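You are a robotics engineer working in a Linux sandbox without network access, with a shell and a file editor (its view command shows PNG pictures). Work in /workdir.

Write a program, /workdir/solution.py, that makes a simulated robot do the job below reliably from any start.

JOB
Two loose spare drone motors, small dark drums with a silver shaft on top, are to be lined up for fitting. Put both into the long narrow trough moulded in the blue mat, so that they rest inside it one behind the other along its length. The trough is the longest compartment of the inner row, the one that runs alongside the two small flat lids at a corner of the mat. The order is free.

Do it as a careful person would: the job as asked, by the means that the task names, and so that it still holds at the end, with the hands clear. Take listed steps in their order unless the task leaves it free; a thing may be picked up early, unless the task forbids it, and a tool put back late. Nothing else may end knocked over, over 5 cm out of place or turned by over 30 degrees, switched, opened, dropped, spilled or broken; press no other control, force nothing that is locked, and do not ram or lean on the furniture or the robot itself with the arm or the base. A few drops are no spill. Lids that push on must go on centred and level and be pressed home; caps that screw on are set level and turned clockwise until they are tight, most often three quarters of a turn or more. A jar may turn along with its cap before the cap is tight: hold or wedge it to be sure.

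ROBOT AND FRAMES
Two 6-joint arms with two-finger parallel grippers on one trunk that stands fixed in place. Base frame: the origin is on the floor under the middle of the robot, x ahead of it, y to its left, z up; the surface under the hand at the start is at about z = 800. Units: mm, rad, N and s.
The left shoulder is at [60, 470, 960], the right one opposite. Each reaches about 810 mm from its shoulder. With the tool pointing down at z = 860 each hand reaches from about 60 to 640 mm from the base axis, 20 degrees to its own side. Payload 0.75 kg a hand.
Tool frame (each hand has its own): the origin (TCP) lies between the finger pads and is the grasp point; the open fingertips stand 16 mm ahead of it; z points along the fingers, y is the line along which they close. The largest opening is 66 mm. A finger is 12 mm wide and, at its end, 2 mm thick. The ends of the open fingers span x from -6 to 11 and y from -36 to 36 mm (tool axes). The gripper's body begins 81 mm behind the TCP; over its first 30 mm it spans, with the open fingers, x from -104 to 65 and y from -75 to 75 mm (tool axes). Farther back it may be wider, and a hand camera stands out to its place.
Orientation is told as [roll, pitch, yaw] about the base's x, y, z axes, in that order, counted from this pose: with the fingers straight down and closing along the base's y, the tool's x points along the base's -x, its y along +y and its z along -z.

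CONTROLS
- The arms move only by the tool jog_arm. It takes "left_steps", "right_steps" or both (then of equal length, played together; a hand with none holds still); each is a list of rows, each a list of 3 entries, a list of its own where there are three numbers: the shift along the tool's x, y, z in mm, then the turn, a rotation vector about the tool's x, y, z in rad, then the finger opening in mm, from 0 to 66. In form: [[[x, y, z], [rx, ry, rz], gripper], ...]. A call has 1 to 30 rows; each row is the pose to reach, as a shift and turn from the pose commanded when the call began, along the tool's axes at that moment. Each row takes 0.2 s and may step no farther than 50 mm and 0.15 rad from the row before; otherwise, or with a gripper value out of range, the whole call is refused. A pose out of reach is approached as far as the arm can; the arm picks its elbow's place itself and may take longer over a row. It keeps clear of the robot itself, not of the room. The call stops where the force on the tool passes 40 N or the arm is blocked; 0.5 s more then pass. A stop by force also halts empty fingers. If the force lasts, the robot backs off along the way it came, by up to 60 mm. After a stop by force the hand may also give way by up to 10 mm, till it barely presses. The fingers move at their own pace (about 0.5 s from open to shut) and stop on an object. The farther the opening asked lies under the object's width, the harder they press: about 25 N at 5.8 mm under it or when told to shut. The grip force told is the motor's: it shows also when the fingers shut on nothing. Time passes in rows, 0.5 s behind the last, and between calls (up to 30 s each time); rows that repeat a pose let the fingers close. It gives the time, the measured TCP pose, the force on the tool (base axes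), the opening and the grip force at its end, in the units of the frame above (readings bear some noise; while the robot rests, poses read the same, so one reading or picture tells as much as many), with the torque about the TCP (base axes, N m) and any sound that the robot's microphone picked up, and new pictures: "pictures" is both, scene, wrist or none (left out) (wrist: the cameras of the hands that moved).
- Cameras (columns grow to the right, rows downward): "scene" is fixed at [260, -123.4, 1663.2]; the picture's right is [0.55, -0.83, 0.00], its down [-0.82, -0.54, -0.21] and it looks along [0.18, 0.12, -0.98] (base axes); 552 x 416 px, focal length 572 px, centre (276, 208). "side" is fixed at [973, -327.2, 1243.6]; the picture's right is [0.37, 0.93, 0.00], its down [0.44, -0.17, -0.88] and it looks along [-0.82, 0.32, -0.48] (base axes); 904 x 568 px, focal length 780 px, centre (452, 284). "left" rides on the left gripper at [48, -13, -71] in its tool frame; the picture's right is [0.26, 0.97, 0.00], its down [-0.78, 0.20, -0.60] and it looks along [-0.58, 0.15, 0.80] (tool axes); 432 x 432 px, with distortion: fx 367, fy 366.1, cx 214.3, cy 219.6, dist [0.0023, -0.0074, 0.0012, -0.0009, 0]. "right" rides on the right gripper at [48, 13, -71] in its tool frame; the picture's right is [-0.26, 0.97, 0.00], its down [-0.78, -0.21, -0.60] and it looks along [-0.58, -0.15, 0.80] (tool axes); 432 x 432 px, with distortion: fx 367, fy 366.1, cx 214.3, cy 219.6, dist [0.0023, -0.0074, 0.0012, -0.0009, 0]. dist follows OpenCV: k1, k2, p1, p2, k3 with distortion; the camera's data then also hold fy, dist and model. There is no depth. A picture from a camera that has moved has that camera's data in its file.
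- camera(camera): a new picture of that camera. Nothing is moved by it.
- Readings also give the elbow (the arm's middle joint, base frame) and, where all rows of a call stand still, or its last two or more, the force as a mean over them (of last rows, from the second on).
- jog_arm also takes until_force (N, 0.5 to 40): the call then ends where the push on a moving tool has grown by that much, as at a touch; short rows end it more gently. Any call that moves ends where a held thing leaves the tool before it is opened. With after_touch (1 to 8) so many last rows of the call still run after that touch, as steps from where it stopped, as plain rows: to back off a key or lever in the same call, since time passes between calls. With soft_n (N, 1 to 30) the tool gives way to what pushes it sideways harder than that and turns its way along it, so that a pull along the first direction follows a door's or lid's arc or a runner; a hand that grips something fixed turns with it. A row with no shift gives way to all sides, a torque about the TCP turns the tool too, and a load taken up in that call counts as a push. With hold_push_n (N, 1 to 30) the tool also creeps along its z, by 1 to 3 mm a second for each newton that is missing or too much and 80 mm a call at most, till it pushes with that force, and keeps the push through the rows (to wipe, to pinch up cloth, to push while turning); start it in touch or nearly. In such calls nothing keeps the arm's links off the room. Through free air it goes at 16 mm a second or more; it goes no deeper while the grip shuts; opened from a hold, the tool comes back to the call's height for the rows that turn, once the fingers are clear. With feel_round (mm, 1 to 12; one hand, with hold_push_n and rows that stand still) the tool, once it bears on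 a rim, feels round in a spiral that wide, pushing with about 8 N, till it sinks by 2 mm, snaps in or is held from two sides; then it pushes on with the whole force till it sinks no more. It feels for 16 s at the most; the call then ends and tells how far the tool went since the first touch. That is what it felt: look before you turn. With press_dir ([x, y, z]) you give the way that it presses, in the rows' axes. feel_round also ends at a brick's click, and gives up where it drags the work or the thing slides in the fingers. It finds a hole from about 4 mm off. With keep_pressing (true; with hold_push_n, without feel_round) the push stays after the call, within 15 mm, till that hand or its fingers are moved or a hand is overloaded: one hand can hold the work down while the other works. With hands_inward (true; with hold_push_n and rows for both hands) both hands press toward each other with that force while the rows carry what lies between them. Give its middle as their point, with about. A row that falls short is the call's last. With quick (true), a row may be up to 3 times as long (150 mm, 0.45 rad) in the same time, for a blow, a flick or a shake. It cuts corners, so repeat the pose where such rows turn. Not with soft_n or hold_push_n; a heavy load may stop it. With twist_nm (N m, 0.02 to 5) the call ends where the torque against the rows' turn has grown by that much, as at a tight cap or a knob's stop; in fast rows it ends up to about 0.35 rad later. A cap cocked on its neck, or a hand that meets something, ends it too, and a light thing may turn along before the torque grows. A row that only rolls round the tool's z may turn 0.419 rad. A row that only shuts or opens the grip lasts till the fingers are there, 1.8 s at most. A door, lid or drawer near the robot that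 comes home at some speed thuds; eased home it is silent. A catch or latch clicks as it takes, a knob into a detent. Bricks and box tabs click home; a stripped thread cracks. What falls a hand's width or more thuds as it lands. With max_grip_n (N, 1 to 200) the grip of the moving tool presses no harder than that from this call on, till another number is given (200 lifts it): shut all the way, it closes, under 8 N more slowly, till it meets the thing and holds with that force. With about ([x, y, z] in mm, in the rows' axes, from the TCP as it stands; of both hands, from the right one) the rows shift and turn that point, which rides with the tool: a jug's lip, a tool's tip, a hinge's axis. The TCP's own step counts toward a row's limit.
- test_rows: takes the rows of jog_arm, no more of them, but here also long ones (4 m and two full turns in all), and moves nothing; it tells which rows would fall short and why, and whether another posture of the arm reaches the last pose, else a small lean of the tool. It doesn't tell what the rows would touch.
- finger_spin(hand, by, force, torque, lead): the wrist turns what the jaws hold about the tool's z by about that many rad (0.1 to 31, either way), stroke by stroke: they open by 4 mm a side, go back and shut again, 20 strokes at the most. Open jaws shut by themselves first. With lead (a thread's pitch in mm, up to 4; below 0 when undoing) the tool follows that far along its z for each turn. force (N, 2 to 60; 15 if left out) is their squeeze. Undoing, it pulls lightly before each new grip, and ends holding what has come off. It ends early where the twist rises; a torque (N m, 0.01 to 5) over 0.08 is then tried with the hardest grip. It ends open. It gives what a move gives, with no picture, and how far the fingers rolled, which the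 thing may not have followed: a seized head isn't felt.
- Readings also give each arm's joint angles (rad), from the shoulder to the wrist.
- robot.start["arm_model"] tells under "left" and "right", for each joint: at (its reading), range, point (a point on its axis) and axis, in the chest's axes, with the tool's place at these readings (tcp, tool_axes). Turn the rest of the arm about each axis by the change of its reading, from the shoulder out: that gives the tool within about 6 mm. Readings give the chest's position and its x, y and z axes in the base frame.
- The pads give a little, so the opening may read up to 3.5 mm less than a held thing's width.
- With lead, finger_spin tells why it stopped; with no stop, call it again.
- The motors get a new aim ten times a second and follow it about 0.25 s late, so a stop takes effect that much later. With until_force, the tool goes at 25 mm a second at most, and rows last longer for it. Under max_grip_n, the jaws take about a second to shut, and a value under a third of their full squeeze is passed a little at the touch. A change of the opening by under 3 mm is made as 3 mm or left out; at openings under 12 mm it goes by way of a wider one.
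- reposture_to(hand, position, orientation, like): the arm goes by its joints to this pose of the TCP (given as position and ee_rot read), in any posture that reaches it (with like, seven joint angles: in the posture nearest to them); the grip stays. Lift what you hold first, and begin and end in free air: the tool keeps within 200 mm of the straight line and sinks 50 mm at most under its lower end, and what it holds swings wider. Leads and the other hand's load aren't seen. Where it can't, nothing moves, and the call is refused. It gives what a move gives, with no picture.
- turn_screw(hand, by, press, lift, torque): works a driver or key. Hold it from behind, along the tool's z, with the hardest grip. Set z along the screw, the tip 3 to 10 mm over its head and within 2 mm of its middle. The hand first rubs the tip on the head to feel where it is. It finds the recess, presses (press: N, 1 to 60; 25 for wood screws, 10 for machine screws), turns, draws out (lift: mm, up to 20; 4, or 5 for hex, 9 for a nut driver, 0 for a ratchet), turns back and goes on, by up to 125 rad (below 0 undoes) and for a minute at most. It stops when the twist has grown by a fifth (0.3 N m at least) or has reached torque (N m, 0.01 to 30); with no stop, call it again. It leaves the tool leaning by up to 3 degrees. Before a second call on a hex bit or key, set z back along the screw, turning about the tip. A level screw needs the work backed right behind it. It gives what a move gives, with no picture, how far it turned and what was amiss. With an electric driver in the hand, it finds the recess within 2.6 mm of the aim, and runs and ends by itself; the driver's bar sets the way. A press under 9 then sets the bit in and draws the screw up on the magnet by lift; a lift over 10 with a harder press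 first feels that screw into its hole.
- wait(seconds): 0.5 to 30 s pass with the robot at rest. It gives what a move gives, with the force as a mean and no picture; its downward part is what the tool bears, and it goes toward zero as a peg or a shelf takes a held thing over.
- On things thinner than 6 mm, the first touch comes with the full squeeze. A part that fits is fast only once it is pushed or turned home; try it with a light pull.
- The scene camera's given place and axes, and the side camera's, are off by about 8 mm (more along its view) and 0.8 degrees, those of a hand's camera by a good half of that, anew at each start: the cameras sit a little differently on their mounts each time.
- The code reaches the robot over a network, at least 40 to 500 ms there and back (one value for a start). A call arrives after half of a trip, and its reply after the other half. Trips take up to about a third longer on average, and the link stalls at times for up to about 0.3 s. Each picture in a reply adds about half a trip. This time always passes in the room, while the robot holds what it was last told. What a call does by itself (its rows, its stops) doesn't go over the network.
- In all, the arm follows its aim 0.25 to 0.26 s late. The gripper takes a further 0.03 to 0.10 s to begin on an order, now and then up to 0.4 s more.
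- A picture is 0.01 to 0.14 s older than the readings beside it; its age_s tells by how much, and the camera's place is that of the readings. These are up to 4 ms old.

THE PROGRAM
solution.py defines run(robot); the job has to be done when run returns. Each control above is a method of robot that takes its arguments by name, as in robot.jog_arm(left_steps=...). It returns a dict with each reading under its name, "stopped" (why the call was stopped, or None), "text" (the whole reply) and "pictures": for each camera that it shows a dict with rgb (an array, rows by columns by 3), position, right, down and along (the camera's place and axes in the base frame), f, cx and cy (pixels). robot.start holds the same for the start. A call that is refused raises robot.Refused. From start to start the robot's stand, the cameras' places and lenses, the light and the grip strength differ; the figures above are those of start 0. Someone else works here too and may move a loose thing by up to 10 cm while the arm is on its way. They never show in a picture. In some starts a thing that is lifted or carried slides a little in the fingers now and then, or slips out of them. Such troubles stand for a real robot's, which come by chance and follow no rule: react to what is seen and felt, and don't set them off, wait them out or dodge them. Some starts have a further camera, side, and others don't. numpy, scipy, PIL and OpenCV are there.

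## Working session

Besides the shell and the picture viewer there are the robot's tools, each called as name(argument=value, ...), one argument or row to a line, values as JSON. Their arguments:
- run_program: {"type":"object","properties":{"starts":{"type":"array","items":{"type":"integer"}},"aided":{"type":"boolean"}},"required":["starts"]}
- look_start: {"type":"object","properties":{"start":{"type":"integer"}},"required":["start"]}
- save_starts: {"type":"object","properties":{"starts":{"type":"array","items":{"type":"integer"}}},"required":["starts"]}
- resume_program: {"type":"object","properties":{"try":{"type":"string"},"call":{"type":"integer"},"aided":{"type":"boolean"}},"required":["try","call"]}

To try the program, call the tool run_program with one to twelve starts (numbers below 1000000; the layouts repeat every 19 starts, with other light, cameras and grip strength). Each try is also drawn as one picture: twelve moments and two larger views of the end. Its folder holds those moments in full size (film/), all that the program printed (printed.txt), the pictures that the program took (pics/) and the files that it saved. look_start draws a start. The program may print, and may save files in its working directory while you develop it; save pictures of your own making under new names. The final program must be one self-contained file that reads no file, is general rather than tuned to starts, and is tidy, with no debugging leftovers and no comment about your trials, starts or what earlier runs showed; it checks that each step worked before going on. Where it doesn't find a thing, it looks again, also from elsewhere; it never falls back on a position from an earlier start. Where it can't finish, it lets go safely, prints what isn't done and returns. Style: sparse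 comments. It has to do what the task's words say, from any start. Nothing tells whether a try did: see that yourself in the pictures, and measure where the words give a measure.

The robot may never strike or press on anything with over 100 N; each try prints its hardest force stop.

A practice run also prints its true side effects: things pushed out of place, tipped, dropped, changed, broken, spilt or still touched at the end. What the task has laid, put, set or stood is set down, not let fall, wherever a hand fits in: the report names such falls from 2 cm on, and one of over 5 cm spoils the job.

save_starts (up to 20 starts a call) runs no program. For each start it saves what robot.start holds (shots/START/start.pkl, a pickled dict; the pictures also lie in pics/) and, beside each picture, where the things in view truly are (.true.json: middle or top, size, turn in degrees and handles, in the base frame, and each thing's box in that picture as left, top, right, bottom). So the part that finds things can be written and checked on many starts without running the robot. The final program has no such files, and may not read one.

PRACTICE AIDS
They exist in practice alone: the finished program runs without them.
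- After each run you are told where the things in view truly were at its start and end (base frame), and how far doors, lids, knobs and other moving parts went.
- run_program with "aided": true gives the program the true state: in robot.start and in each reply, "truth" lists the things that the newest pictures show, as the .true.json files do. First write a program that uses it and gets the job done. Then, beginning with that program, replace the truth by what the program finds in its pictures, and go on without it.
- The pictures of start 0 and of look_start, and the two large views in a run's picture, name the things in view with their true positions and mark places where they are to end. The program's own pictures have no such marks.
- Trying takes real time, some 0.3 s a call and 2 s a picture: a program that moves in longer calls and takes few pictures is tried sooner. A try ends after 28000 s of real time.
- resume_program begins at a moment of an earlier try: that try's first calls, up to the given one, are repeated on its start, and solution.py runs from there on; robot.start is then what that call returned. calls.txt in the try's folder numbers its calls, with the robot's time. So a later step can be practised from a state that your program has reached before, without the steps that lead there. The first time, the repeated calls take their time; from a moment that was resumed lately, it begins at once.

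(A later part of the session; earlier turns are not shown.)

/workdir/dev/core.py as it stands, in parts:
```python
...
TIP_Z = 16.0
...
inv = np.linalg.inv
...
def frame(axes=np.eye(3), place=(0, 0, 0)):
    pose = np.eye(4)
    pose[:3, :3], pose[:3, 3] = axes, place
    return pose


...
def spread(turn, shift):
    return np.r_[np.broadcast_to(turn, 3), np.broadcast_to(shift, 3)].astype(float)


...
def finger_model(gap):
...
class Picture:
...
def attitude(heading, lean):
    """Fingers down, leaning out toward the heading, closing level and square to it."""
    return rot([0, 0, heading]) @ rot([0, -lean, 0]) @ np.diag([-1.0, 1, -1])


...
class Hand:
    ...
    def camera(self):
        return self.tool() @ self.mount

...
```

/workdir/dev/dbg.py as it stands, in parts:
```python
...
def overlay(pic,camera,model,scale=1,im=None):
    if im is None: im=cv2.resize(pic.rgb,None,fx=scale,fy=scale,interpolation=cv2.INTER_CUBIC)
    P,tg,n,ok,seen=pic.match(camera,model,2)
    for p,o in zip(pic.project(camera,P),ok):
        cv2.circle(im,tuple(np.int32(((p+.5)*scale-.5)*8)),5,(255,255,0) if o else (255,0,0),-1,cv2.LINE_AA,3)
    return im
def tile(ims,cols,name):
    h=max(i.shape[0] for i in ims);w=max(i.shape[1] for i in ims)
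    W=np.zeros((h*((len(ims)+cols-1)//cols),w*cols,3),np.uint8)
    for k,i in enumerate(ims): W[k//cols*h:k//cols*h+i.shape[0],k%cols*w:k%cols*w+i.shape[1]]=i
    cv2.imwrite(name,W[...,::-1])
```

```bash
cd /workdir; cat dev/p3_task.py; cat dev/p9_debug.py; cat dev/dbg.py
```

```text
OPEN, SQUEEZE, RELEASE = 46.0, 20.0, 37.0
CARRY_HEIGHT, PRESS = 14.0, 2.0
WALLS = cKDTree(MAT_POINTS[MAT_POINTS[:, 2] > FLOOR + 2.5, :2])
Plan = namedtuple("Plan", "hand foot berth lean heading berth_heading")


def grasp_pose(foot, heading, lean):
    """The fingertips down on the floor at both sides of a motor: higher up, its bell slips from them."""
    axes = attitude(heading, lean)
    return frame(axes, foot + (0, 0, 3.5 * np.sin(lean)) - axes @ (1.5, 0, TIP_Z))


def tilt_of(top):
    return norm(top[:2, 2])


def foot_of(top):
    """The middle of a motor's base, at the height of its lowest point."""
    return apply(top, (0, 0, -DRUM_H)) - (0, 0, BASE_R * tilt_of(top))


def in_trough(foot, slack):
    inset = BASE_R - slack
    return bool(np.all(foot[:2] > TROUGH_LOW + inset) and np.all(foot[:2] < TROUGH_HIGH - inset))


def apart(feet, foot, distance=20):
    return [other for other in feet if norm((other - foot)[:2]) > distance]


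def wall_room(tool, opening):
    """The least room between the mat's walls and the fingertips as they close."""
    tips = [(x, side * y, TIP_Z) for x in np.linspace(-6, 6, 5) for side in (-1, 1)
            for y in np.linspace(DRUM_R, opening / 2 + 2, 4)]
    return WALLS.query(apply(tool, tips)[:, :2])[0].min()


def clearance(tools, opening, others, loaded=False):
    """The least room between the hand, at any of these poses, and the other motors."""
    balls = [(x, side * y, TIP_Z - depth, 1) for depth in range(0, 50, 7) for side in (-1, 1)
             for x in (-5 - 0.2 * depth, 0, 5 + 0.25 * depth) for y in (opening / 2, opening / 2 + 1 + 0.33 * depth)]
    balls += [(48, y, -71, 16) for y in (-13, 13)] + [(55, y, -81, 10) for y in range(-65, 66, 13)]
    balls = np.array(balls + [(0, 0, TIP_Z - 4, DRUM_R + 2)] * loaded)
    points = np.array([apply(tool, balls[:, :3]) for tool in tools])
    room = np.inf
    for foot in others:
        out = norm(points[..., :2] - foot[:2], axis=-1)
        for radius, height in ((DRUM_R, DRUM_H), (3, SHAFT_H)):
            gap = np.hypot(np.maximum(out - radius, 0), np.maximum(points[..., 2] - foot[2] - height, 0))
            room = min(room, (gap - balls[:, 3]).min())
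    return room


def find_route(hand, start, end, others):
    """A way from one grasp pose to another: low and round the other motor if it can be, else over it."""
    along = (end - start)[:2, 3]
    aside = np.array([-along[1], along[0], 0]) / max(norm(along), 1)
    for height in (CARRY_HEIGHT, SHAFT_H + 9):
        first, last = shifted(start, (0, 0, height)), shifted(end, (0, 0, height))
        for detour in (0, 25, -25, 50, -50, 75, -75):
            for part in (0.5, 0.25, 0.75)[:3 if detour else 1]:
                via = shifted(blend(first, last, part), detour * aside)
                if detour and (hand.stretch(via) > 0.975 or via[0, 3] > TROUGH_X + 20):
                    continue
                way = [blend(a, b, t) for a, b in ((first, via), (via, last)) for t in np.linspace(0, 1, 10)]
                room = min(7, clearance([first, last], 2 * DRUM_R, others, loaded=True) - 0.5)
                if clearance(way, 2 * DRUM_R, others, loaded=True) > room:
                    return [first] + [via] * bool(detour) + [last]
    return [first, last]


def shoulder_heading(hand, place):
    away = place - apply(inv(hand.mat), hand.arm.shoulder)
    return np.arctan2(away[1], away[0])


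def stance(hand, foot, wanted, lean, opening, others):
    """The cost and heading of the best way to stand the fingers round this place, or None."""
    best = None
    for turn in np.radians([0, 12, -12, 24, -24, 36, -36, 50, -50, 65, -65, 80, -80, 95, -95]):
        if best and best[0] <= 6 * abs(turn):
            break
        tool = grasp_pose(foot, wanted + turn, lean)
        if abs(wanted + turn - shoulder_heading(hand, foot)) < 1.6 and hand.stretch(tool) < 0.96 \
                and clearance([backed(tool, d) for d in (0, 12, 25, 40)], opening, others) > 4:
            choice = 6 * abs(turn) + 8 * max(0, 2.5 - wall_room(tool, opening)), wanted + turn
            best = min(best or choice, choice)
    return best


def plans(hand, foot, berth, others):
    """Ways for this hand to take a motor to a berth, each with its cost."""
    natural = shoulder_heading(hand, berth)
    square = np.pi * np.round(natural / np.pi)
    wanted = square + np.clip(natural - square, -0.21, 0.21)
    for lean in np.radians(np.arange(16, 39, 3)):
        down = stance(hand, berth, wanted, lean, RELEASE, others)
        up = down and abs(down[1] - square) < 0.45 and stance(hand, foot, down[1], lean, OPEN, others)
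        if up:
            route = find_route(hand, grasp_pose(foot, up[1], lean), grasp_pose(berth, down[1], lean), others)
            way = np.diff([tool[:3, 3] for tool in route], axis=0)
            cost = np.degrees(lean) + down[0] + up[0] + 0.04 * norm(way, axis=1).sum() + 0.3 * route[0][2, 3]
            yield cost, Plan(hand, foot, berth, lean, up[1], down[1])


class Job:
    def __init__(self, robot):
        self.robot = robot
        self.hands = [Hand(robot, side) for side in ("left", "right")]
        self.active = None
        self.loose, self.seated = [], []

    def others(self, foot):
        return apart(self.loose + self.seated, foot)

    def forget(self, foot):
        self.loose, self.seated = apart(self.loose, foot), apart(self.seated, foot)

    def note(self, hand, top):
        """Records a motor that a hand's camera has seen; tells whether it rests in the trough."""
        foot = foot_of(top)
        self.forget(foot)
        seated = hand.fixed and in_trough(foot, 1.5) and tilt_of(top) < 0.1
        (self.seated if seated else self.loose).insert(0, foot)
        if len(self.loose + self.seated) > 2:
            (self.loose if len(self.loose) > (not seated) else self.seated).pop()
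        return seated

    def clear_hands(self):
        for hand in sorted(self.hands, key=lambda hand: hand.arm.pose()[2, 3]):
            hand.arm.park()
        self.active = None

    def survey(self):
        """Finds the mat and the motors with the arms out of the way."""
        self.clear_hands()
        picture = Picture(self.robot.camera(camera="scene")["pictures"]["scene"])
        found = find_mat(picture)
        if found is None:
            raise Trouble("the mat isn't to be seen")
        mat, camera = found
        for hand in self.hands:
            if hand.mat is None or norm(apply(inv(hand.mat) @ mat, (90, 130, 0)) - (90, 130, 0)) > 8:
                hand.mat, hand.anchor = mat, None
        self.loose = spot_motors(picture, camera)[:2]
        self.seated = [foot for foot in self.seated if len(apart(self.loose, foot, 5)) < len(self.loose)]
        for foot in self.seated:
            self.loose = apart(self.loose, foot)

    def plan(self):
        options = []
        for foot in self.loose:
            others = self.others(foot)
            for berth in (np.array([TROUGH_X, y, FLOOR]) for y in BERTHS):
                if len(apart(others, berth, 46)) == len(others):
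                    options += [(cost + 10 * (hand is not self.active), plan)
                                for hand in self.hands for cost, plan in plans(hand, foot, berth, others)]
        if not options:
            raise Trouble("no hand can get at the motor")
        return min(options, key=lambda option: option[0])[1]

    def take_up(self, hand):
        """Brings a hand over the mat and has it learn where its fingers and the mat truly are."""
        self.clear_hands()
        hand.arm.opening = OPEN
        for x, y, z in ((-50, 85, 150), (-45, 125, 135), (-70, 50, 150), (-60, 160, 120), (-30, 20, 130)):
            tool = frame(attitude(0.4 * shoulder_heading(hand, np.array([x, y, z])), 0.15), (x, y, z))
            if hand.stretch(tool) < 0.975:
                hand.anchor = None
                hand.go(tool, pace=30, learn=False)
                if hand.fixed:
                    self.active = hand
                    return
        raise Trouble(f"the {hand.arm.side} hand can't make out the mat")

    def track(self, hand, foot):
        """The pose of the top of the motor that was at this place."""
        top = hand.find(foot)
        if top is None:
            self.forget(foot)
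            for other in hand.motors_in_view():
                self.note(hand, other)
            raise Trouble("the motor isn't where it was")
        return top

    def pick(self, plan):
        """Grips the motor and gives its top's pose in the tool's frame; None if it needs no moving."""
        hand, foot = plan.hand, plan.foot
        hand.arm.opening = OPEN
        stops, height = [90, 42, 10], 90
        for _ in range(9):
            height = stops.pop(0) if stops else height
            goal = grasp_pose(foot, plan.heading, plan.lean)
            goal = backed(goal, height) if height > 0 else shifted(goal, (0, 0, height))
            hand.go(goal, pace=25 if height > 40 else 8, learn=height > 0)
            top = self.track(hand, foot)
            if self.note(hand, top) and height < 90:
                return None
            foot = foot_of(top)
            miss = apply(inv(hand.tool()), grasp_pose(foot, plan.heading, plan.lean)[:3, 3])
            print("pick", height, foot.round(1), np.degrees(top[:2, 2]).round(1), miss.round(1))
            if stops:
                continue
            if norm(miss[:2]) > 3.5:
                height = 10
            elif height < 0 and (miss[2] < 1.0 or height < -2 * PRESS):
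                break
            else:
                height = min(height, 0) - PRESS
        else:
            raise Trouble("the fingers won't settle round the motor")
        held = inv(hand.tool()) @ top
        hand.arm.grip(SQUEEZE, look=True)
        hand.look()
        return self.watch_load(hand, held)

    def holding(self, hand):
        return hand.arm.opening == SQUEEZE and SQUEEZE + 3 < hand.arm.read("finger_gap") < 2 * DRUM_R + 3

    def watch_load(self, hand, held):
        """The held motor's pose in the tool's frame, seen anew as it may have slid."""
        if not self.holding(hand):
            raise Trouble("the motor isn't in the fingers")
        for sigma in (spread((0.05, 0.05, 1e-3), 2), spread((0.25, 0.25, 1e-3), 5)):
            top = hand.measure(hand.tool() @ held, sigma)
            if top is not None:
                print("held", (inv(hand.tool()) @ top)[:3, 3].round(1), foot_of(top).round(1), np.degrees(top[:2, 2]).round(1))
                return inv(hand.tool()) @ top
        raise Trouble("the held motor can't be made out")

    def carry(self, plan, held):
        hand, start = plan.hand, plan.hand.tool()
        foot = foot_of(start @ held)
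        self.forget(foot)
        end = grasp_pose(np.r_[plan.berth[:2], foot[2]], plan.berth_heading, plan.lean)
        route = find_route(hand, start, end, self.others(foot))
        rise = route[0][2, 3] - start[2, 3]
        lift, gained = rise, 0
        for _ in range(3):
            before = hand.arm.pose()[2, 3]
            hand.go(shifted(hand.tool(), (0, 0, rise - gained)), pace=6)
            gained += hand.arm.pose()[2, 3] - before
            now = self.watch_load(hand, held)
            if now[2, 3] - held[2, 3] > 4:
                raise Trouble("the motor slides out of the fingers")
            if gained > rise - 3.5:
                break
        level = hand.tool()[2, 3] + rise - gained - route[0][2, 3]
        hand.go(*[shifted(tool, (0, 0, level)) for tool in route[1:]], pace=12)
        return now

    def set_down(self, plan, held):
        hand, axes = plan.hand, attitude(plan.berth_heading, plan.lean)
        height = CARRY_HEIGHT
        for _ in range(10):
            held = self.watch_load(hand, held)
            if not hand.fixed:
                raise Trouble("the trough can't be made out")
            foot = foot_of(hand.tool() @ held)
            miss = foot - plan.berth
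            print("place", height, miss.round(1))
            if height < 0 and in_trough(foot, -0.5) and miss[2] < 1.5 - 0.4 * height:
                break
            centred = abs(miss[0]) < 2.5 and abs(miss[1]) < 4
            height = min(height, 0) - PRESS if centred and miss[2] < 10 else 7.0
            hand.go(frame(axes, plan.berth + (0, 0, height) - foot_of(frame(axes) @ held)), pace=5, learn=height > 0)
        else:
            raise Trouble("the motor won't go into the trough")
        hand.arm.grip(RELEASE)
        hand.go(backed(hand.tool(), 20), backed(hand.tool(), 50), pace=10)
        top = self.track(hand, foot)
        print("set down at", foot_of(top).round(1), np.degrees(top[:2, 2]).round(1))
        if not self.note(hand, top):
            raise Trouble("the motor doesn't rest in the trough")

    def recover(self):
        """Puts down what the working hand holds, opens it, draws it back and looks what lies there."""
        hand = self.active
        if hand is None:
            return
        if self.holding(hand):
            tool = hand.tool()
            hand.go(shifted(tool, (0, 0, min(0, FLOOR + 1 - apply(tool, (0, 0, TIP_Z))[2]))), pace=5, look=False, learn=False)
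        if hand.arm.opening == SQUEEZE:
            hand.arm.grip(RELEASE)
        if hand.tool()[2, 3] < 80:
            hand.go(backed(hand.tool(), 70), pace=12)
            for top in hand.motors_in_view():
                self.note(hand, top)

    def step(self):
        """Does the next thing that needs doing; tells whether the job is seen to be done."""
        if len(self.loose + self.seated) < 2 or not self.loose:
            self.survey()
            print("loose", self.loose, "seated", self.seated)
            if len(self.seated) == 2:
                return True
            if not self.loose:
                raise Trouble("a motor is missing")
        plan = self.plan()
        if plan.hand is not self.active:
            self.take_up(plan.hand)
            return False
        print("plan", plan.hand.arm.side, plan.foot.round(), plan.berth, np.degrees(plan[3:]).round())
        held = self.pick(plan)
        if held is not None:
            self.set_down(plan, self.carry(plan, held))
        return False


def run(robot):
    job = Job(robot)
    for _ in range(14):
        try:
            if job.step():
                print("Both motors rest in the trough.")
                return
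        except (Trouble, robot.Refused) as trouble:
            print("trouble:", trouble)
            try:
                job.recover()
            except (Trouble, robot.Refused) as trouble:
                print("trouble:", trouble)
    job.clear_hands()
    print(f"Not done: {len(job.seated)} of 2 motors are in the trough.")


import pickle as _pickle
_LOG = []
class _Rec:
    def __init__(s, robot):
        s.r = robot; s.start = robot.start; s.Refused = robot.Refused; _LOG.append(('start', None, robot.start))
    def __getattr__(s, name):
        def f(**kw):
            out = getattr(s.r, name)(**kw); _LOG.append((name, kw, out)); return out
        return f
_LOOKS = []
_move = Arm.move
def _m(s, goals, pace, look=False, learn=True):
    p0 = s.pose()[:3, 3]
    _move(s, goals, pace, look, learn)
    print(f'   #{len(_LOG)-1} t{s.reply["time_s"]} {s.side} by', (goals[-1][:3, 3]-p0).round(1), 'miss', (s.pose()[:3, 3]-goals[-1][:3, 3]).round(1), 'F', s.read('ft_force'), 'gap', s.read('finger_gap'), s.read('grip_force'))
Arm.move = _m
_look = Hand.look
def _l(s):
    _look(s); ok = s.fixed
    print('      look', ok, 'offset', s.error[1].round(1), 'twist', np.degrees(rotvec(s.error[0])).round(1), 'tool', s.tool()[:3, 3].round(1), 'lead', (s.arm.lead[:, 1:5]*1000).round().astype(int).tolist())
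    if s.mount is not None: _LOOKS.append(dict(call=len(_LOG)-1, side=s.arm.side, camera=s.camera(), mount=s.mount, mat=s.mat, ok=ok, anchor=s.anchor, error=s.error, tops=[]))
Hand.look = _l
_meas = Hand.measure
def _me(s, guess, sigma):
    out = _meas(s, guess, sigma)
    _LOOKS[-1]['tops'].append((guess, sigma, out))
    return out
Hand.measure = _me
_run = run
def run(robot):
    import sys, io; out = sys.stdout; sys.stdout = buf = io.StringIO()
    np.set_printoptions(suppress=True, linewidth=200)
    try:
        _run(_Rec(robot))
    finally:
        sys.stdout = out; open('trace.txt', 'w').write(buf.getvalue())
        print('\n'.join(l for l in buf.getvalue().split('\n') if l.startswith(('trouble', 'plan', 'set', 'Both', 'Not', 'loose'))))
        _pickle.dump((_LOG, _LOOKS), open('log.pkl', 'wb'))
import pickle,glob,json,time,sys
import numpy as np, cv2
np.set_printoptions(precision=1,suppress=True,linewidth=200)
def truth(s):
    T=[]
    for f in glob.glob(f'shots/{s}/pics/*.true.json'): T+=json.load(open(f))['things']
    return T
def overlay(pic,camera,model,scale=1,im=None):
    if im is None: im=cv2.resize(pic.rgb,None,fx=scale,fy=scale,interpolation=cv2.INTER_CUBIC)
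    P,tg,n,ok,seen=pic.match(camera,model,2)
    for p,o in zip(pic.project(camera,P),ok):
        cv2.circle(im,tuple(np.int32(((p+.5)*scale-.5)*8)),5,(255,255,0) if o else (255,0,0),-1,cv2.LINE_AA,3)
    return im
def tile(ims,cols,name):
    h=max(i.shape[0] for i in ims);w=max(i.shape[1] for i in ims)
    W=np.zeros((h*((len(ims)+cols-1)//cols),w*cols,3),np.uint8)
    for k,i in enumerate(ims): W[k//cols*h:k//cols*h+i.shape[0],k%cols*w:k%cols*w+i.shape[1]]=i
    cv2.imwrite(name,W[...,::-1])
```

```bash
cd /workdir; ls runs/007_start4 runs/007_start4/pics | head -80; head -60 runs/007_start4/trace.txt
```

```text
runs/007_start4:
calls.txt
film
film.png
log.pkl
pics
printed.txt
solution.py
trace.txt

runs/007_start4/pics:
000_left.json
000_left.png
000_right.json
000_right.png
000_scene.json
000_scene.png
000_side.json
000_side.png
004_scene.json
004_scene.png
005_right.json
005_right.png
007_right.json
007_right.png
008_right.json
008_right.png
009_right.json
009_right.png
011_right.json
011_right.png
014_right.json
014_right.png
015_right.json
015_right.png
017_right.json
017_right.png
018_right.json
018_right.png
019_right.json
019_right.png
022_right.json
022_right.png
024_right.json
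024_right.png
025_right.json
025_right.png
026_right.json
026_right.png
028_right.json
028_right.png
031_right.json
031_right.png
032_right.json
032_right.png
034_right.json
034_right.png
035_right.json
035_right.png
036_right.json
036_right.png
039_right.json
039_right.png
041_right.json
041_right.png
042_right.json
042_right.png
043_right.json
043_right.png
045_right.json
045_right.png
048_right.json
048_right.png
049_right.json
049_right.png
051_right.json
051_right.png
052_right.json
052_right.png
053_right.json
   #1 t2.9 left by [-28.8 239.5  28.5] miss [-0.7 -0.6  2.5] F [12.5, -6.1, 4.4] gap 66.1 0.0
   #2 t5.3 right by [ -53.7 -146.5  -60.5] miss [0.7 0.  2.2] F [11.9, 5.3, 5.2] gap 66.1 0.0
loose [array([ 12.5, 114. ,   2. ]), array([ -7.5, 184. ,   2. ])] seated []
   #4 t10.9 right by [ 98.3 283.7 -72.2] miss [1.4 0.2 4. ] F [-8.0, -11.1, -1.3] gap 46.1 0.0
      look False offset [0. 0. 0.] twist [0. 0. 0.] tool [-48.6  85.2 154. ] lead [[-26, -9, -3, -20], [4, 11, 3, -6]]
   #5 t12.8 right by [  3.7  39.8 -19. ] miss [ 0.3  1.  -0.1] F [-14.1, -18.5, -3.8] gap 46.1 0.1
      look False offset [0. 0. 0.] twist [0. 0. 0.] tool [-44.7 126.  134.9] lead [[-26, -9, -3, -20], [4, 11, 3, -6]]
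   #6 t14.8 right by [-25.5 -75.9  15.1] miss [ 1.3  2.1 -1.3] F [12.2, 15.3, 1.7] gap 46.1 0.1
      look False offset [0. 0. 0.] twist [0. 0. 0.] tool [-68.7  52.1 148.7] lead [[-26, -9, -3, -20], [4, 11, 3, -6]]
   #7 t17.1 right by [  9.  107.8 -28.7] miss [1.  1.3 2.3] F [-14.4, -21.6, -4.7] gap 46.1 0.2
      look False offset [0. 0. 0.] twist [0. 0. 0.] tool [-59.  161.3 122.3] lead [[-26, -9, -3, -20], [4, 11, 3, -6]]
   #8 t19.6 right by [  28.7 -141.3    7.7] miss [ 0.1  2.6 -1.2] F [13.8, 13.1, -0.1] gap 46.1 0.0
      look False offset [0. 0. 0.] twist [0. 0. 0.] tool [-29.9  22.6 128.8] lead [[-26, -9, -3, -20], [4, 11, 3, -6]]
trouble: the right hand can't make out the mat
   #9 t23.1 right by [-119.  -221.3   91.2] miss [-1.1  0.1  3.4] F [11.6, 6.3, 3.1] gap 46.1 0.1
   #10 t26.6 right by [100.1 283.6 -73.4] miss [0.4 1.7 1.7] F [-12.7, -16.0, -4.9] gap 46.1 0.0
      look False offset [0. 0. 0.] twist [0. 0. 0.] tool [-49.6  86.7 151.7] lead [[-26, -9, -3, -20], [4, 11, 3, -6]]
   #11 t28.4 right by [  4.7  38.3 -16.7] miss [-0.4  0.7  0.6] F [-13.8, -18.7, -5.1] gap 46.1 0.0
      look False offset [0. 0. 0.] twist [0. 0. 0.] tool [-45.4 125.7 135.6] lead [[-26, -9, -3, -20], [4, 11, 3, -6]]
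   #12 t30.5 right by [-24.8 -75.6  14.4] miss [-0.2  1.9 -1.2] F [12.4, 15.2, 1.0] gap 46.1 0.0
      look False offset [0. 0. 0.] twist [0. 0. 0.] tool [-70.2  51.9 148.8] lead [[-26, -9, -3, -20], [4, 11, 3, -6]]
   #13 t32.7 right by [ 10.5 108.  -28.8] miss [1.  1.  2.1] F [-13.0, -21.5, -5.1] gap 46.1 0.0
      look False offset [0. 0. 0.] twist [0. 0. 0.] tool [-59.  161.  122.1] lead [[-26, -9, -3, -20], [4, 11, 3, -6]]
   #14 t35.2 right by [  28.7 -141.     7.9] miss [ 1.5  1.7 -0.3] F [13.6, 13.7, 1.0] gap 46.1 0.0
      look False offset [0. 0. 0.] twist [0. 0. 0.] tool [-28.5  21.7 129.7] lead [[-26, -9, -3, -20], [4, 11, 3, -6]]
trouble: the right hand can't make out the mat
   #15 t38.6 right by [-120.4 -220.4   90.3] miss [-1.3 -0.5  1.3] F [11.2, 5.5, 3.0] gap 46.1 0.1
   #16 t42.0 right by [100.3 284.2 -71.3] miss [0.5 1.1 2.3] F [-11.5, -15.6, -3.9] gap 46.1 0.1
      look False offset [0. 0. 0.] twist [0. 0. 0.] tool [-49.5  86.1 152.3] lead [[-26, -9, -3, -20], [4, 11, 3, -6]]
   #17 t43.9 right by [  4.6  38.9 -17.3] miss [-0.6  1.8 -0.5] F [-13.1, -19.9, -4.4] gap 46.1 0.1
      look False offset [0. 0. 0.] twist [0. 0. 0.] tool [-45.6 126.8 134.5] lead [[-26, -9, -3, -20], [4, 11, 3, -6]]
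   #18 t45.9 right by [-24.6 -76.7  15.5] miss [ 0.4  3.9 -0.9] F [12.1, 15.3, 1.4] gap 46.1 0.1
      look False offset [0. 0. 0.] twist [0. 0. 0.] tool [-69.6  53.9 149.1] lead [[-26, -9, -3, -20], [4, 11, 3, -6]]
   #19 t48.2 right by [  9.9 106.  -29.1] miss [1.7 2.8 1.9] F [-14.2, -22.3, -4.6] gap 46.1 0.0
      look False offset [0. 0. 0.] twist [0. 0. 0.] tool [-58.3 162.8 121.9] lead [[-26, -9, -3, -20], [4, 11, 3, -6]]
   #20 t50.7 right by [  28.  -142.8    8.1] miss [ 1.3  3.  -0.2] F [13.7, 14.2, 1.1] gap 46.1 0.1
      look False offset [0. 0. 0.] twist [0. 0. 0.] tool [-28.7  23.  129.8] lead [[-26, -9, -3, -20], [4, 11, 3, -6]]
trouble: the right hand can't make out the mat
   #21 t54.1 right by [-120.2 -221.7   90.2] miss [-0.9  0.1  2.3] F [11.0, 5.3, 2.2] gap 46.1 0.0
   #22 t57.6 right by [ 99.9 283.6 -72.3] miss [1.6 2.3 3.3] F [-8.8, -12.0, -2.0] gap 46.1 0.0
      look False offset [0. 0. 0.] twist [0. 0. 0.] tool [-48.4  87.3 153.3] lead [[-26, -9, -3, -20], [4, 11, 3, -6]]
   #23 t59.6 right by [  3.5  37.7 -18.3] miss [0.6 1.1 2.8] F [-14.4, -18.8, -4.3] gap 46.1 0.1
      look False offset [0. 0. 0.] twist [0. 0. 0.] tool [-44.4 126.1 137.8] lead [[-26, -9, -3, -20], [4, 11, 3, -6]]
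   #24 t61.6 right by [-25.8 -76.   12.2] miss [ 1.   1.9 -1. ] F [12.4, 16.6, 1.0] gap 46.1 0.0
      look False offset [0. 0. 0.] twist [0. 0. 0.] tool [-69.   51.9 149. ] lead [[-26, -9, -3, -20], [4, 11, 3, -6]]
   #25 t63.9 right by [  9.3 108.  -29. ] miss [0.6 1.8 1.8] F [-13.0, -21.5, -4.1] gap 46.1 0.0
      look False offset [0. 0. 0.] twist [0. 0. 0.] tool [-59.4 161.8 121.8] lead [[-26, -9, -3, -20], [4, 11, 3, -6]]
   #26 t66.4 right by [  29.1 -141.8    8.2] miss [ 1.3  2.4 -0.5] F [13.0, 14.3, 0.9] gap 46.1 0.1
      look False offset [0. 0. 0.] twist [0. 0. 0.] tool [-28.7  22.4 129.5] lead [[-26, -9, -3, -20], [4, 11, 3, -6]]
trouble: the right hand can't make out the mat
   #27 t69.8 right by [-120.2 -221.1   90.5] miss [-0.1  0.2  2.5] F [10.8, 6.9, 3.5] gap 46.1 0.1
   #28 t73.5 right by [ 99.1 283.5 -72.5] miss [1.5 2.3 2.7] F [-12.4, -16.2, -4.5] gap 46.1 0.0
      look False offset [0. 0. 0.] twist [0. 0. 0.] tool [-48.5  87.3 152.7] lead [[-26, -9, -3, -20], [4, 11, 3, -6]]
   #29 t75.4 right by [  3.6  37.7 -17.7] miss [0.1 1.5 1.3] F [-13.8, -18.9, -5.5] gap 46.1 0.0
      look False offset [0. 0. 0.] twist [0. 0. 0.] tool [-44.9 126.5 136.3] lead [[-26, -9, -3, -20], [4, 11, 3, -6]]
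   #30 t77.4 right by [-25.3 -76.4  13.7] miss [ 0.9  3.  -1.3] F [12.9, 15.2, 1.2] gap 46.1 0.0
      look False offset [0. 0. 0.] twist [0. 0. 0.] tool [-69.1  53.  148.7] lead [[-26, -9, -3, -20], [4, 11, 3, -6]]
   #31 t79.7 right by [  9.4 106.9 -28.7] miss [0.6 1.6 1.4] F [-14.0, -21.6, -3.9] gap 46.1 0.1
      look False offset [0. 0. 0.] twist [0. 0. 0.] tool [-59.4 161.6 121.4] lead [[-26, -9, -3, -20], [4, 11, 3, -6]]
   #32 t82.2 right by [  29.1 -141.6    8.6] miss [ 0.   2.7 -1.8] F [14.6, 13.9, -0.6] gap 46.1 0.0
```

```bash
cd /workdir; cat runs/007_start5/trace.txt | head -120
```

```text
   #1 t3.0 right by [ -40.  -271.5   29.3] miss [-0.9 -0.7  2.5] F [11.4, 6.1, 2.7] gap 66.1 0.0
   #2 t5.9 left by [-13.  204.  -66.4] miss [1.4 1.2 0.5] F [11.6, -5.0, 5.3] gap 66.1 0.1
loose [array([ -7.5, 184. ,   2. ]), array([ 12.5, 115. ,   2. ])] seated []
   #4 t11.6 left by [ 114.  -365.6  -85.5] miss [ 0.1 -2.8  3. ] F [-17.0, 26.0, -7.1] gap 46.1 0.1
      look True offset [ 9.4  8.5 -1. ] twist [ 1.5  0.1 -0.7] tool [-35.5 130.8 137. ] lead [[-26, -9, -3, -20], [4, 11, 3, -6]]
plan left [ -8. 184.   2.] [ 89.25 194.     2.  ] [ 16. -24. -24.]
   #5 t14.0 left by [  2.8  64.6 -31.7] miss [ 0.5 -1.4 -2.5] F [13.4, -18.0, -0.7] gap 46.1 0.0
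      look True offset [ 9.7  7.7 -2.1] twist [ 0.9 -0.2 -1.5] tool [-32.1 193.1 101.7] lead [[-28, -9, -5, -14], [4, 10, 3, -6]]
pick 90 [ -5.  185.   -0.8] [ 0.5 -0.9] [ 0.1  3.3 89.4]
   #6 t16.0 left by [ 13.8  -2.3 -45.4] miss [ 0.9 -3.   3.3] F [-12.3, 14.3, 1.5] gap 46.1 0.0
      look True offset [10.1  8.2 -2. ] twist [ 0.8 -0.4 -1.6] tool [-17.  188.4  59.7] lead [[-28, -5, -5, -12], [5, 10, -1, -6]]
pick 42 [ -3.5 184.7  -1.9] [-1.4  0.3] [ 2.5  2.6 46. ]
   #7 t18.5 left by [  8.2  -1.4 -35.2] miss [ 0.7 -1.2  1.1] F [-12.2, 14.2, 1.9] gap 46.1 0.1
      look True offset [10.7  8.3 -2.2] twist [ 0.8 -0.5 -1.7] tool [ -7.5 185.9  25.4] lead [[-28, -5, -3, -10], [6, 10, -1, -6]]
pick 10 [ -4.1 185.   -0.5] [-1.1  0.3] [2.2 0.6 8.8]
   #8 t20.4 left by [  0.6   0.4 -11.1] miss [ 1.  -1.   3.2] F [-9.6, 9.9, 6.5] gap 46.3 0.7
      look True offset [10.9  8.4 -2.1] twist [ 0.8 -0.6 -1.6] tool [ -5.6 185.4  17.6] lead [[-28, -5, -3, -10], [6, 10, -1, -6]]
pick -2.0 [ -4.3 185.2  -0. ] [-0.7  0.3] [1.9 0.3 0.4]
      look True offset [11.2  8.5 -2.2] twist [ 0.8 -0.5 -1.6] tool [ -2.7 185.7  17.5] lead [[-28, -5, -3, -10], [6, 10, -1, -6]]
held [0.1 0.4 1.2] [ -2.1 185.7   0. ] [-1.   0.9]
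   #10 t24.6 left by [ 0. -0. 14.] miss [-1.1  1.  -4.2] F [-0.8, 1.5, -9.2] gap 26.5 32.4
      look True offset [11.2  8.2 -2.2] twist [ 0.9 -0.5 -1.6] tool [ -3.9 186.3  27.3] lead [[-31, -6, -3, -10], [6, 10, -1, -2]]
held [0.2 0.4 1. ] [ -3.5 186.4  10.1] [-0.4  0.6]
   #11 t26.3 left by [ 0.  -0.   4.2] miss [ 0.3 -0.4 -0.2] F [0.6, -0.8, -9.4] gap 26.5 32.8
      look True offset [10.9  8.7 -2.4] twist [ 0.9 -0.6 -1.6] tool [ -3.9 186.5  31.1] lead [[-31, -5, -3, -10], [6, 10, -1, 0]]
held [0.2 0.4 1. ] [ -3.6 186.6  13.8] [-0.5  0.5]
   #12 t29.5 left by [90.5  8.5 -0.5] miss [-1.8 -3.2  3.4] F [-21.8, 18.7, 2.4] gap 26.1 32.6
      look True offset [ 9.7  7.8 -1. ] twist [ 1.1 -0.8 -1.4] tool [ 83.6 191.   35.4] lead [[-31, -6, -3, -10], [9, 10, -3, 1]]
trouble: the held motor can't be made out
   #13 t31.9 left by [  0.  -0. -17.] miss [ 6.5 -3.  15.5] F [8.2, -7.7, 12.2] gap 26.1 32.8
   #15 t35.6 left by [-18.4   9.2  66.9] miss [-0.5  0.5 -4.6] F [21.1, -18.2, -2.3] gap 37.1 0.1
      look True offset [ 9.6  7.5 -1.5] twist [ 1.  -0.6 -1.4] tool [ 68.1 201.5  80.2] lead [[-36, -6, -3, -10], [9, 13, -3, -3]]
plan left [ 79. 194.  -1.] [ 89.25 194.     2.  ] [ 16. -36. -24.]
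   #16 t38.0 left by [-11.8   8.6  21.9] miss [1.5 2.2 0.8] F [20.6, -18.9, 0.4] gap 46.1 0.2
      look True offset [10.1  8.1 -0.8] twist [ 1.  -0.7 -1.4] tool [ 58.2 212.9 103.6] lead [[-36, -6, -3, -8], [9, 11, -3, -3]]
pick 90 [ 78.8 192.8  -2.1] [11.   0.1] [ 0.5 -4.2 92.5]
   #17 t40.1 left by [  8.8 -11.6 -48.6] miss [-0.1 -1.2 -1.6] F [-17.4, 15.9, 1.5] gap 46.1 0.1
      look True offset [10.1  8.3 -1.2] twist [ 0.8 -0.9 -1.5] tool [ 67.  200.3  53. ] lead [[-36, -2, -3, -9], [5, 11, -3, -3]]
pick 42 [ 78.6 193.   -0.8] [11.3  0.1] [-0.1  0.7 38.5]
   #18 t42.5 left by [  7.   -4.  -27.4] miss [-0.2 -0.4  0.5] F [-13.9, 11.6, 3.2] gap 46.1 0.1
      look True offset [11.   8.1 -1.5] twist [ 0.7 -1.1 -1.4] tool [ 74.7 195.8  25.8] lead [[-36, -7, -3, -5], [8, 11, -3, -3]]
pick 10 [ 78.7 193.1   0. ] [11.3  0.2] [0.9 0.1 9.2]
   #19 t44.5 left by [  1.5  -0.9 -11.1] miss [ 0.6 -1.2  4.6] F [-25.7, 22.6, 7.2] gap 46.1 0.0
      look True offset [10.6  8.5 -1. ] twist [ 0.6 -1.1 -1.4] tool [ 76.4 194.1  19.8] lead [[-36, -7, -3, -5], [8, 11, -3, -3]]
pick -2.0 [ 78.5 193.4   0.5] [11.2  0. ] [1.6 0.6 2.3]
   #20 t46.3 left by [-0.3  1.  -6.6] miss [ 0.4 -1.   6.4] F [-7.9, 6.4, 14.7] gap 46.1 0.0
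      look True offset [10.5  8.6 -0.9] twist [ 0.6 -1.2 -1.4] tool [ 76.4 194.1  19.7] lead [[-36, -7, -3, -5], [8, 11, -3, -3]]
pick -4.0 [ 78.5 193.3   0.5] [11.2  0.1] [1.5 0.6 2.1]
   #21 t48.4 left by [-0.3  1.  -8.5] miss [ 0.7 -1.2  8.2] F [0.4, -0.9, 23.4] gap 46.1 0.1
      look True offset [10.   8.8 -0.7] twist [ 0.6 -1.2 -1.5] tool [ 76.3 194.2  19.6] lead [[-36, -7, -3, -5], [8, 11, -3, -3]]
pick -6.0 [ 78.3 193.5   0.6] [11.3 -0. ] [1.5 0.6 1.8]
      look True offset [ 9.8  8.8 -0.9] twist [ 0.8 -1.1 -1.6] tool [ 70.7 185.8  19.5] lead [[-36, -7, -3, -5], [8, 11, -3, -3]]
held [-4.9  1.6  0.9] [ 72.1 184.3   1.6] [12.5 -0.2]
trouble: row 1 steps farther than a row can; nothing moved
   #23 t52.8 left by [ 0.  -0.  -1.2] miss [0.1 0.  1.2] F [-9.3, 2.3, 19.7] gap 26.6 32.3
trouble: row 1 steps farther than a row can; nothing moved
trouble: row 1 steps farther than a row can; nothing moved
trouble: row 1 steps farther than a row can; nothing moved
trouble: row 1 steps farther than a row can; nothing moved
trouble: row 1 steps farther than a row can; nothing moved
trouble: row 1 steps farther than a row can; nothing moved
trouble: row 1 steps farther than a row can; nothing moved
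trouble: row 1 steps farther than a row can; nothing moved
trouble: row 1 steps farther than a row can; nothing moved
trouble: row 1 steps farther than a row can; nothing moved
trouble: row 1 steps farther than a row can; nothing moved
trouble: row 1 steps farther than a row can; nothing moved
trouble: row 1 steps farther than a row can; nothing moved
trouble: row 1 steps farther than a row can; nothing moved
trouble: row 1 steps farther than a row can; nothing moved
trouble: row 1 steps farther than a row can; nothing moved
trouble: row 1 steps farther than a row can; nothing moved
trouble: row 1 steps farther than a row can; nothing moved
trouble: row 1 steps farther than a row can; nothing moved
trouble: row 1 steps farther than a row can; nothing moved
trouble: row 1 steps farther than a row can; nothing moved
trouble: row 1 steps farther than a row can; nothing moved
trouble: row 1 steps farther than a row can; nothing moved
```

```bash
cd /workdir; cat > dev/t8.py <<'E'
import sys; sys.path.insert(0,'dev')
from core import *; from dbg import *
LOG,LOOKS=pickle.load(open('runs/007_start4/log.pkl','rb'))
print(len(LOOKS))
ims=[]
for i in (4,5,6):
    r=LOG[i][2]
    pic=Picture(r['pictures']['right'])
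    turn = Rotation.from_euler("xyz", r["right_ee_rot"]).as_matrix()
    pose=frame(turn @ attitude(0, 0), r["right_position"])
    guess=inv(pose)@pic.told
    m=finger_model(r['right_finger_gap'])
    fit=pic.fit(guess,m,(0,0,TIP_Z),spread(0.005,6))
    print(fit.count,fit.share,(fit.points[:,1]>0).sum(),(fit.points[:,1]<0).sum(),guess[:3,3],fit.camera[:3,3])
    ims.append(overlay(pic,fit.camera,m,2))
tile(ims,2,'m0.png')
E
python3 dev/t8.py
```

```text
0
66 0.75 22 44 [ 47.5  14.3 -69.9] [ 51.5  15.3 -75.3]
69 0.8023255813953488 21 48 [ 47.5  14.1 -70.4] [ 51.4  15.2 -75.2]
68 0.8717948717948718 20 48 [ 47.8  14.1 -70.4] [ 51.3  15.3 -75.3]
```

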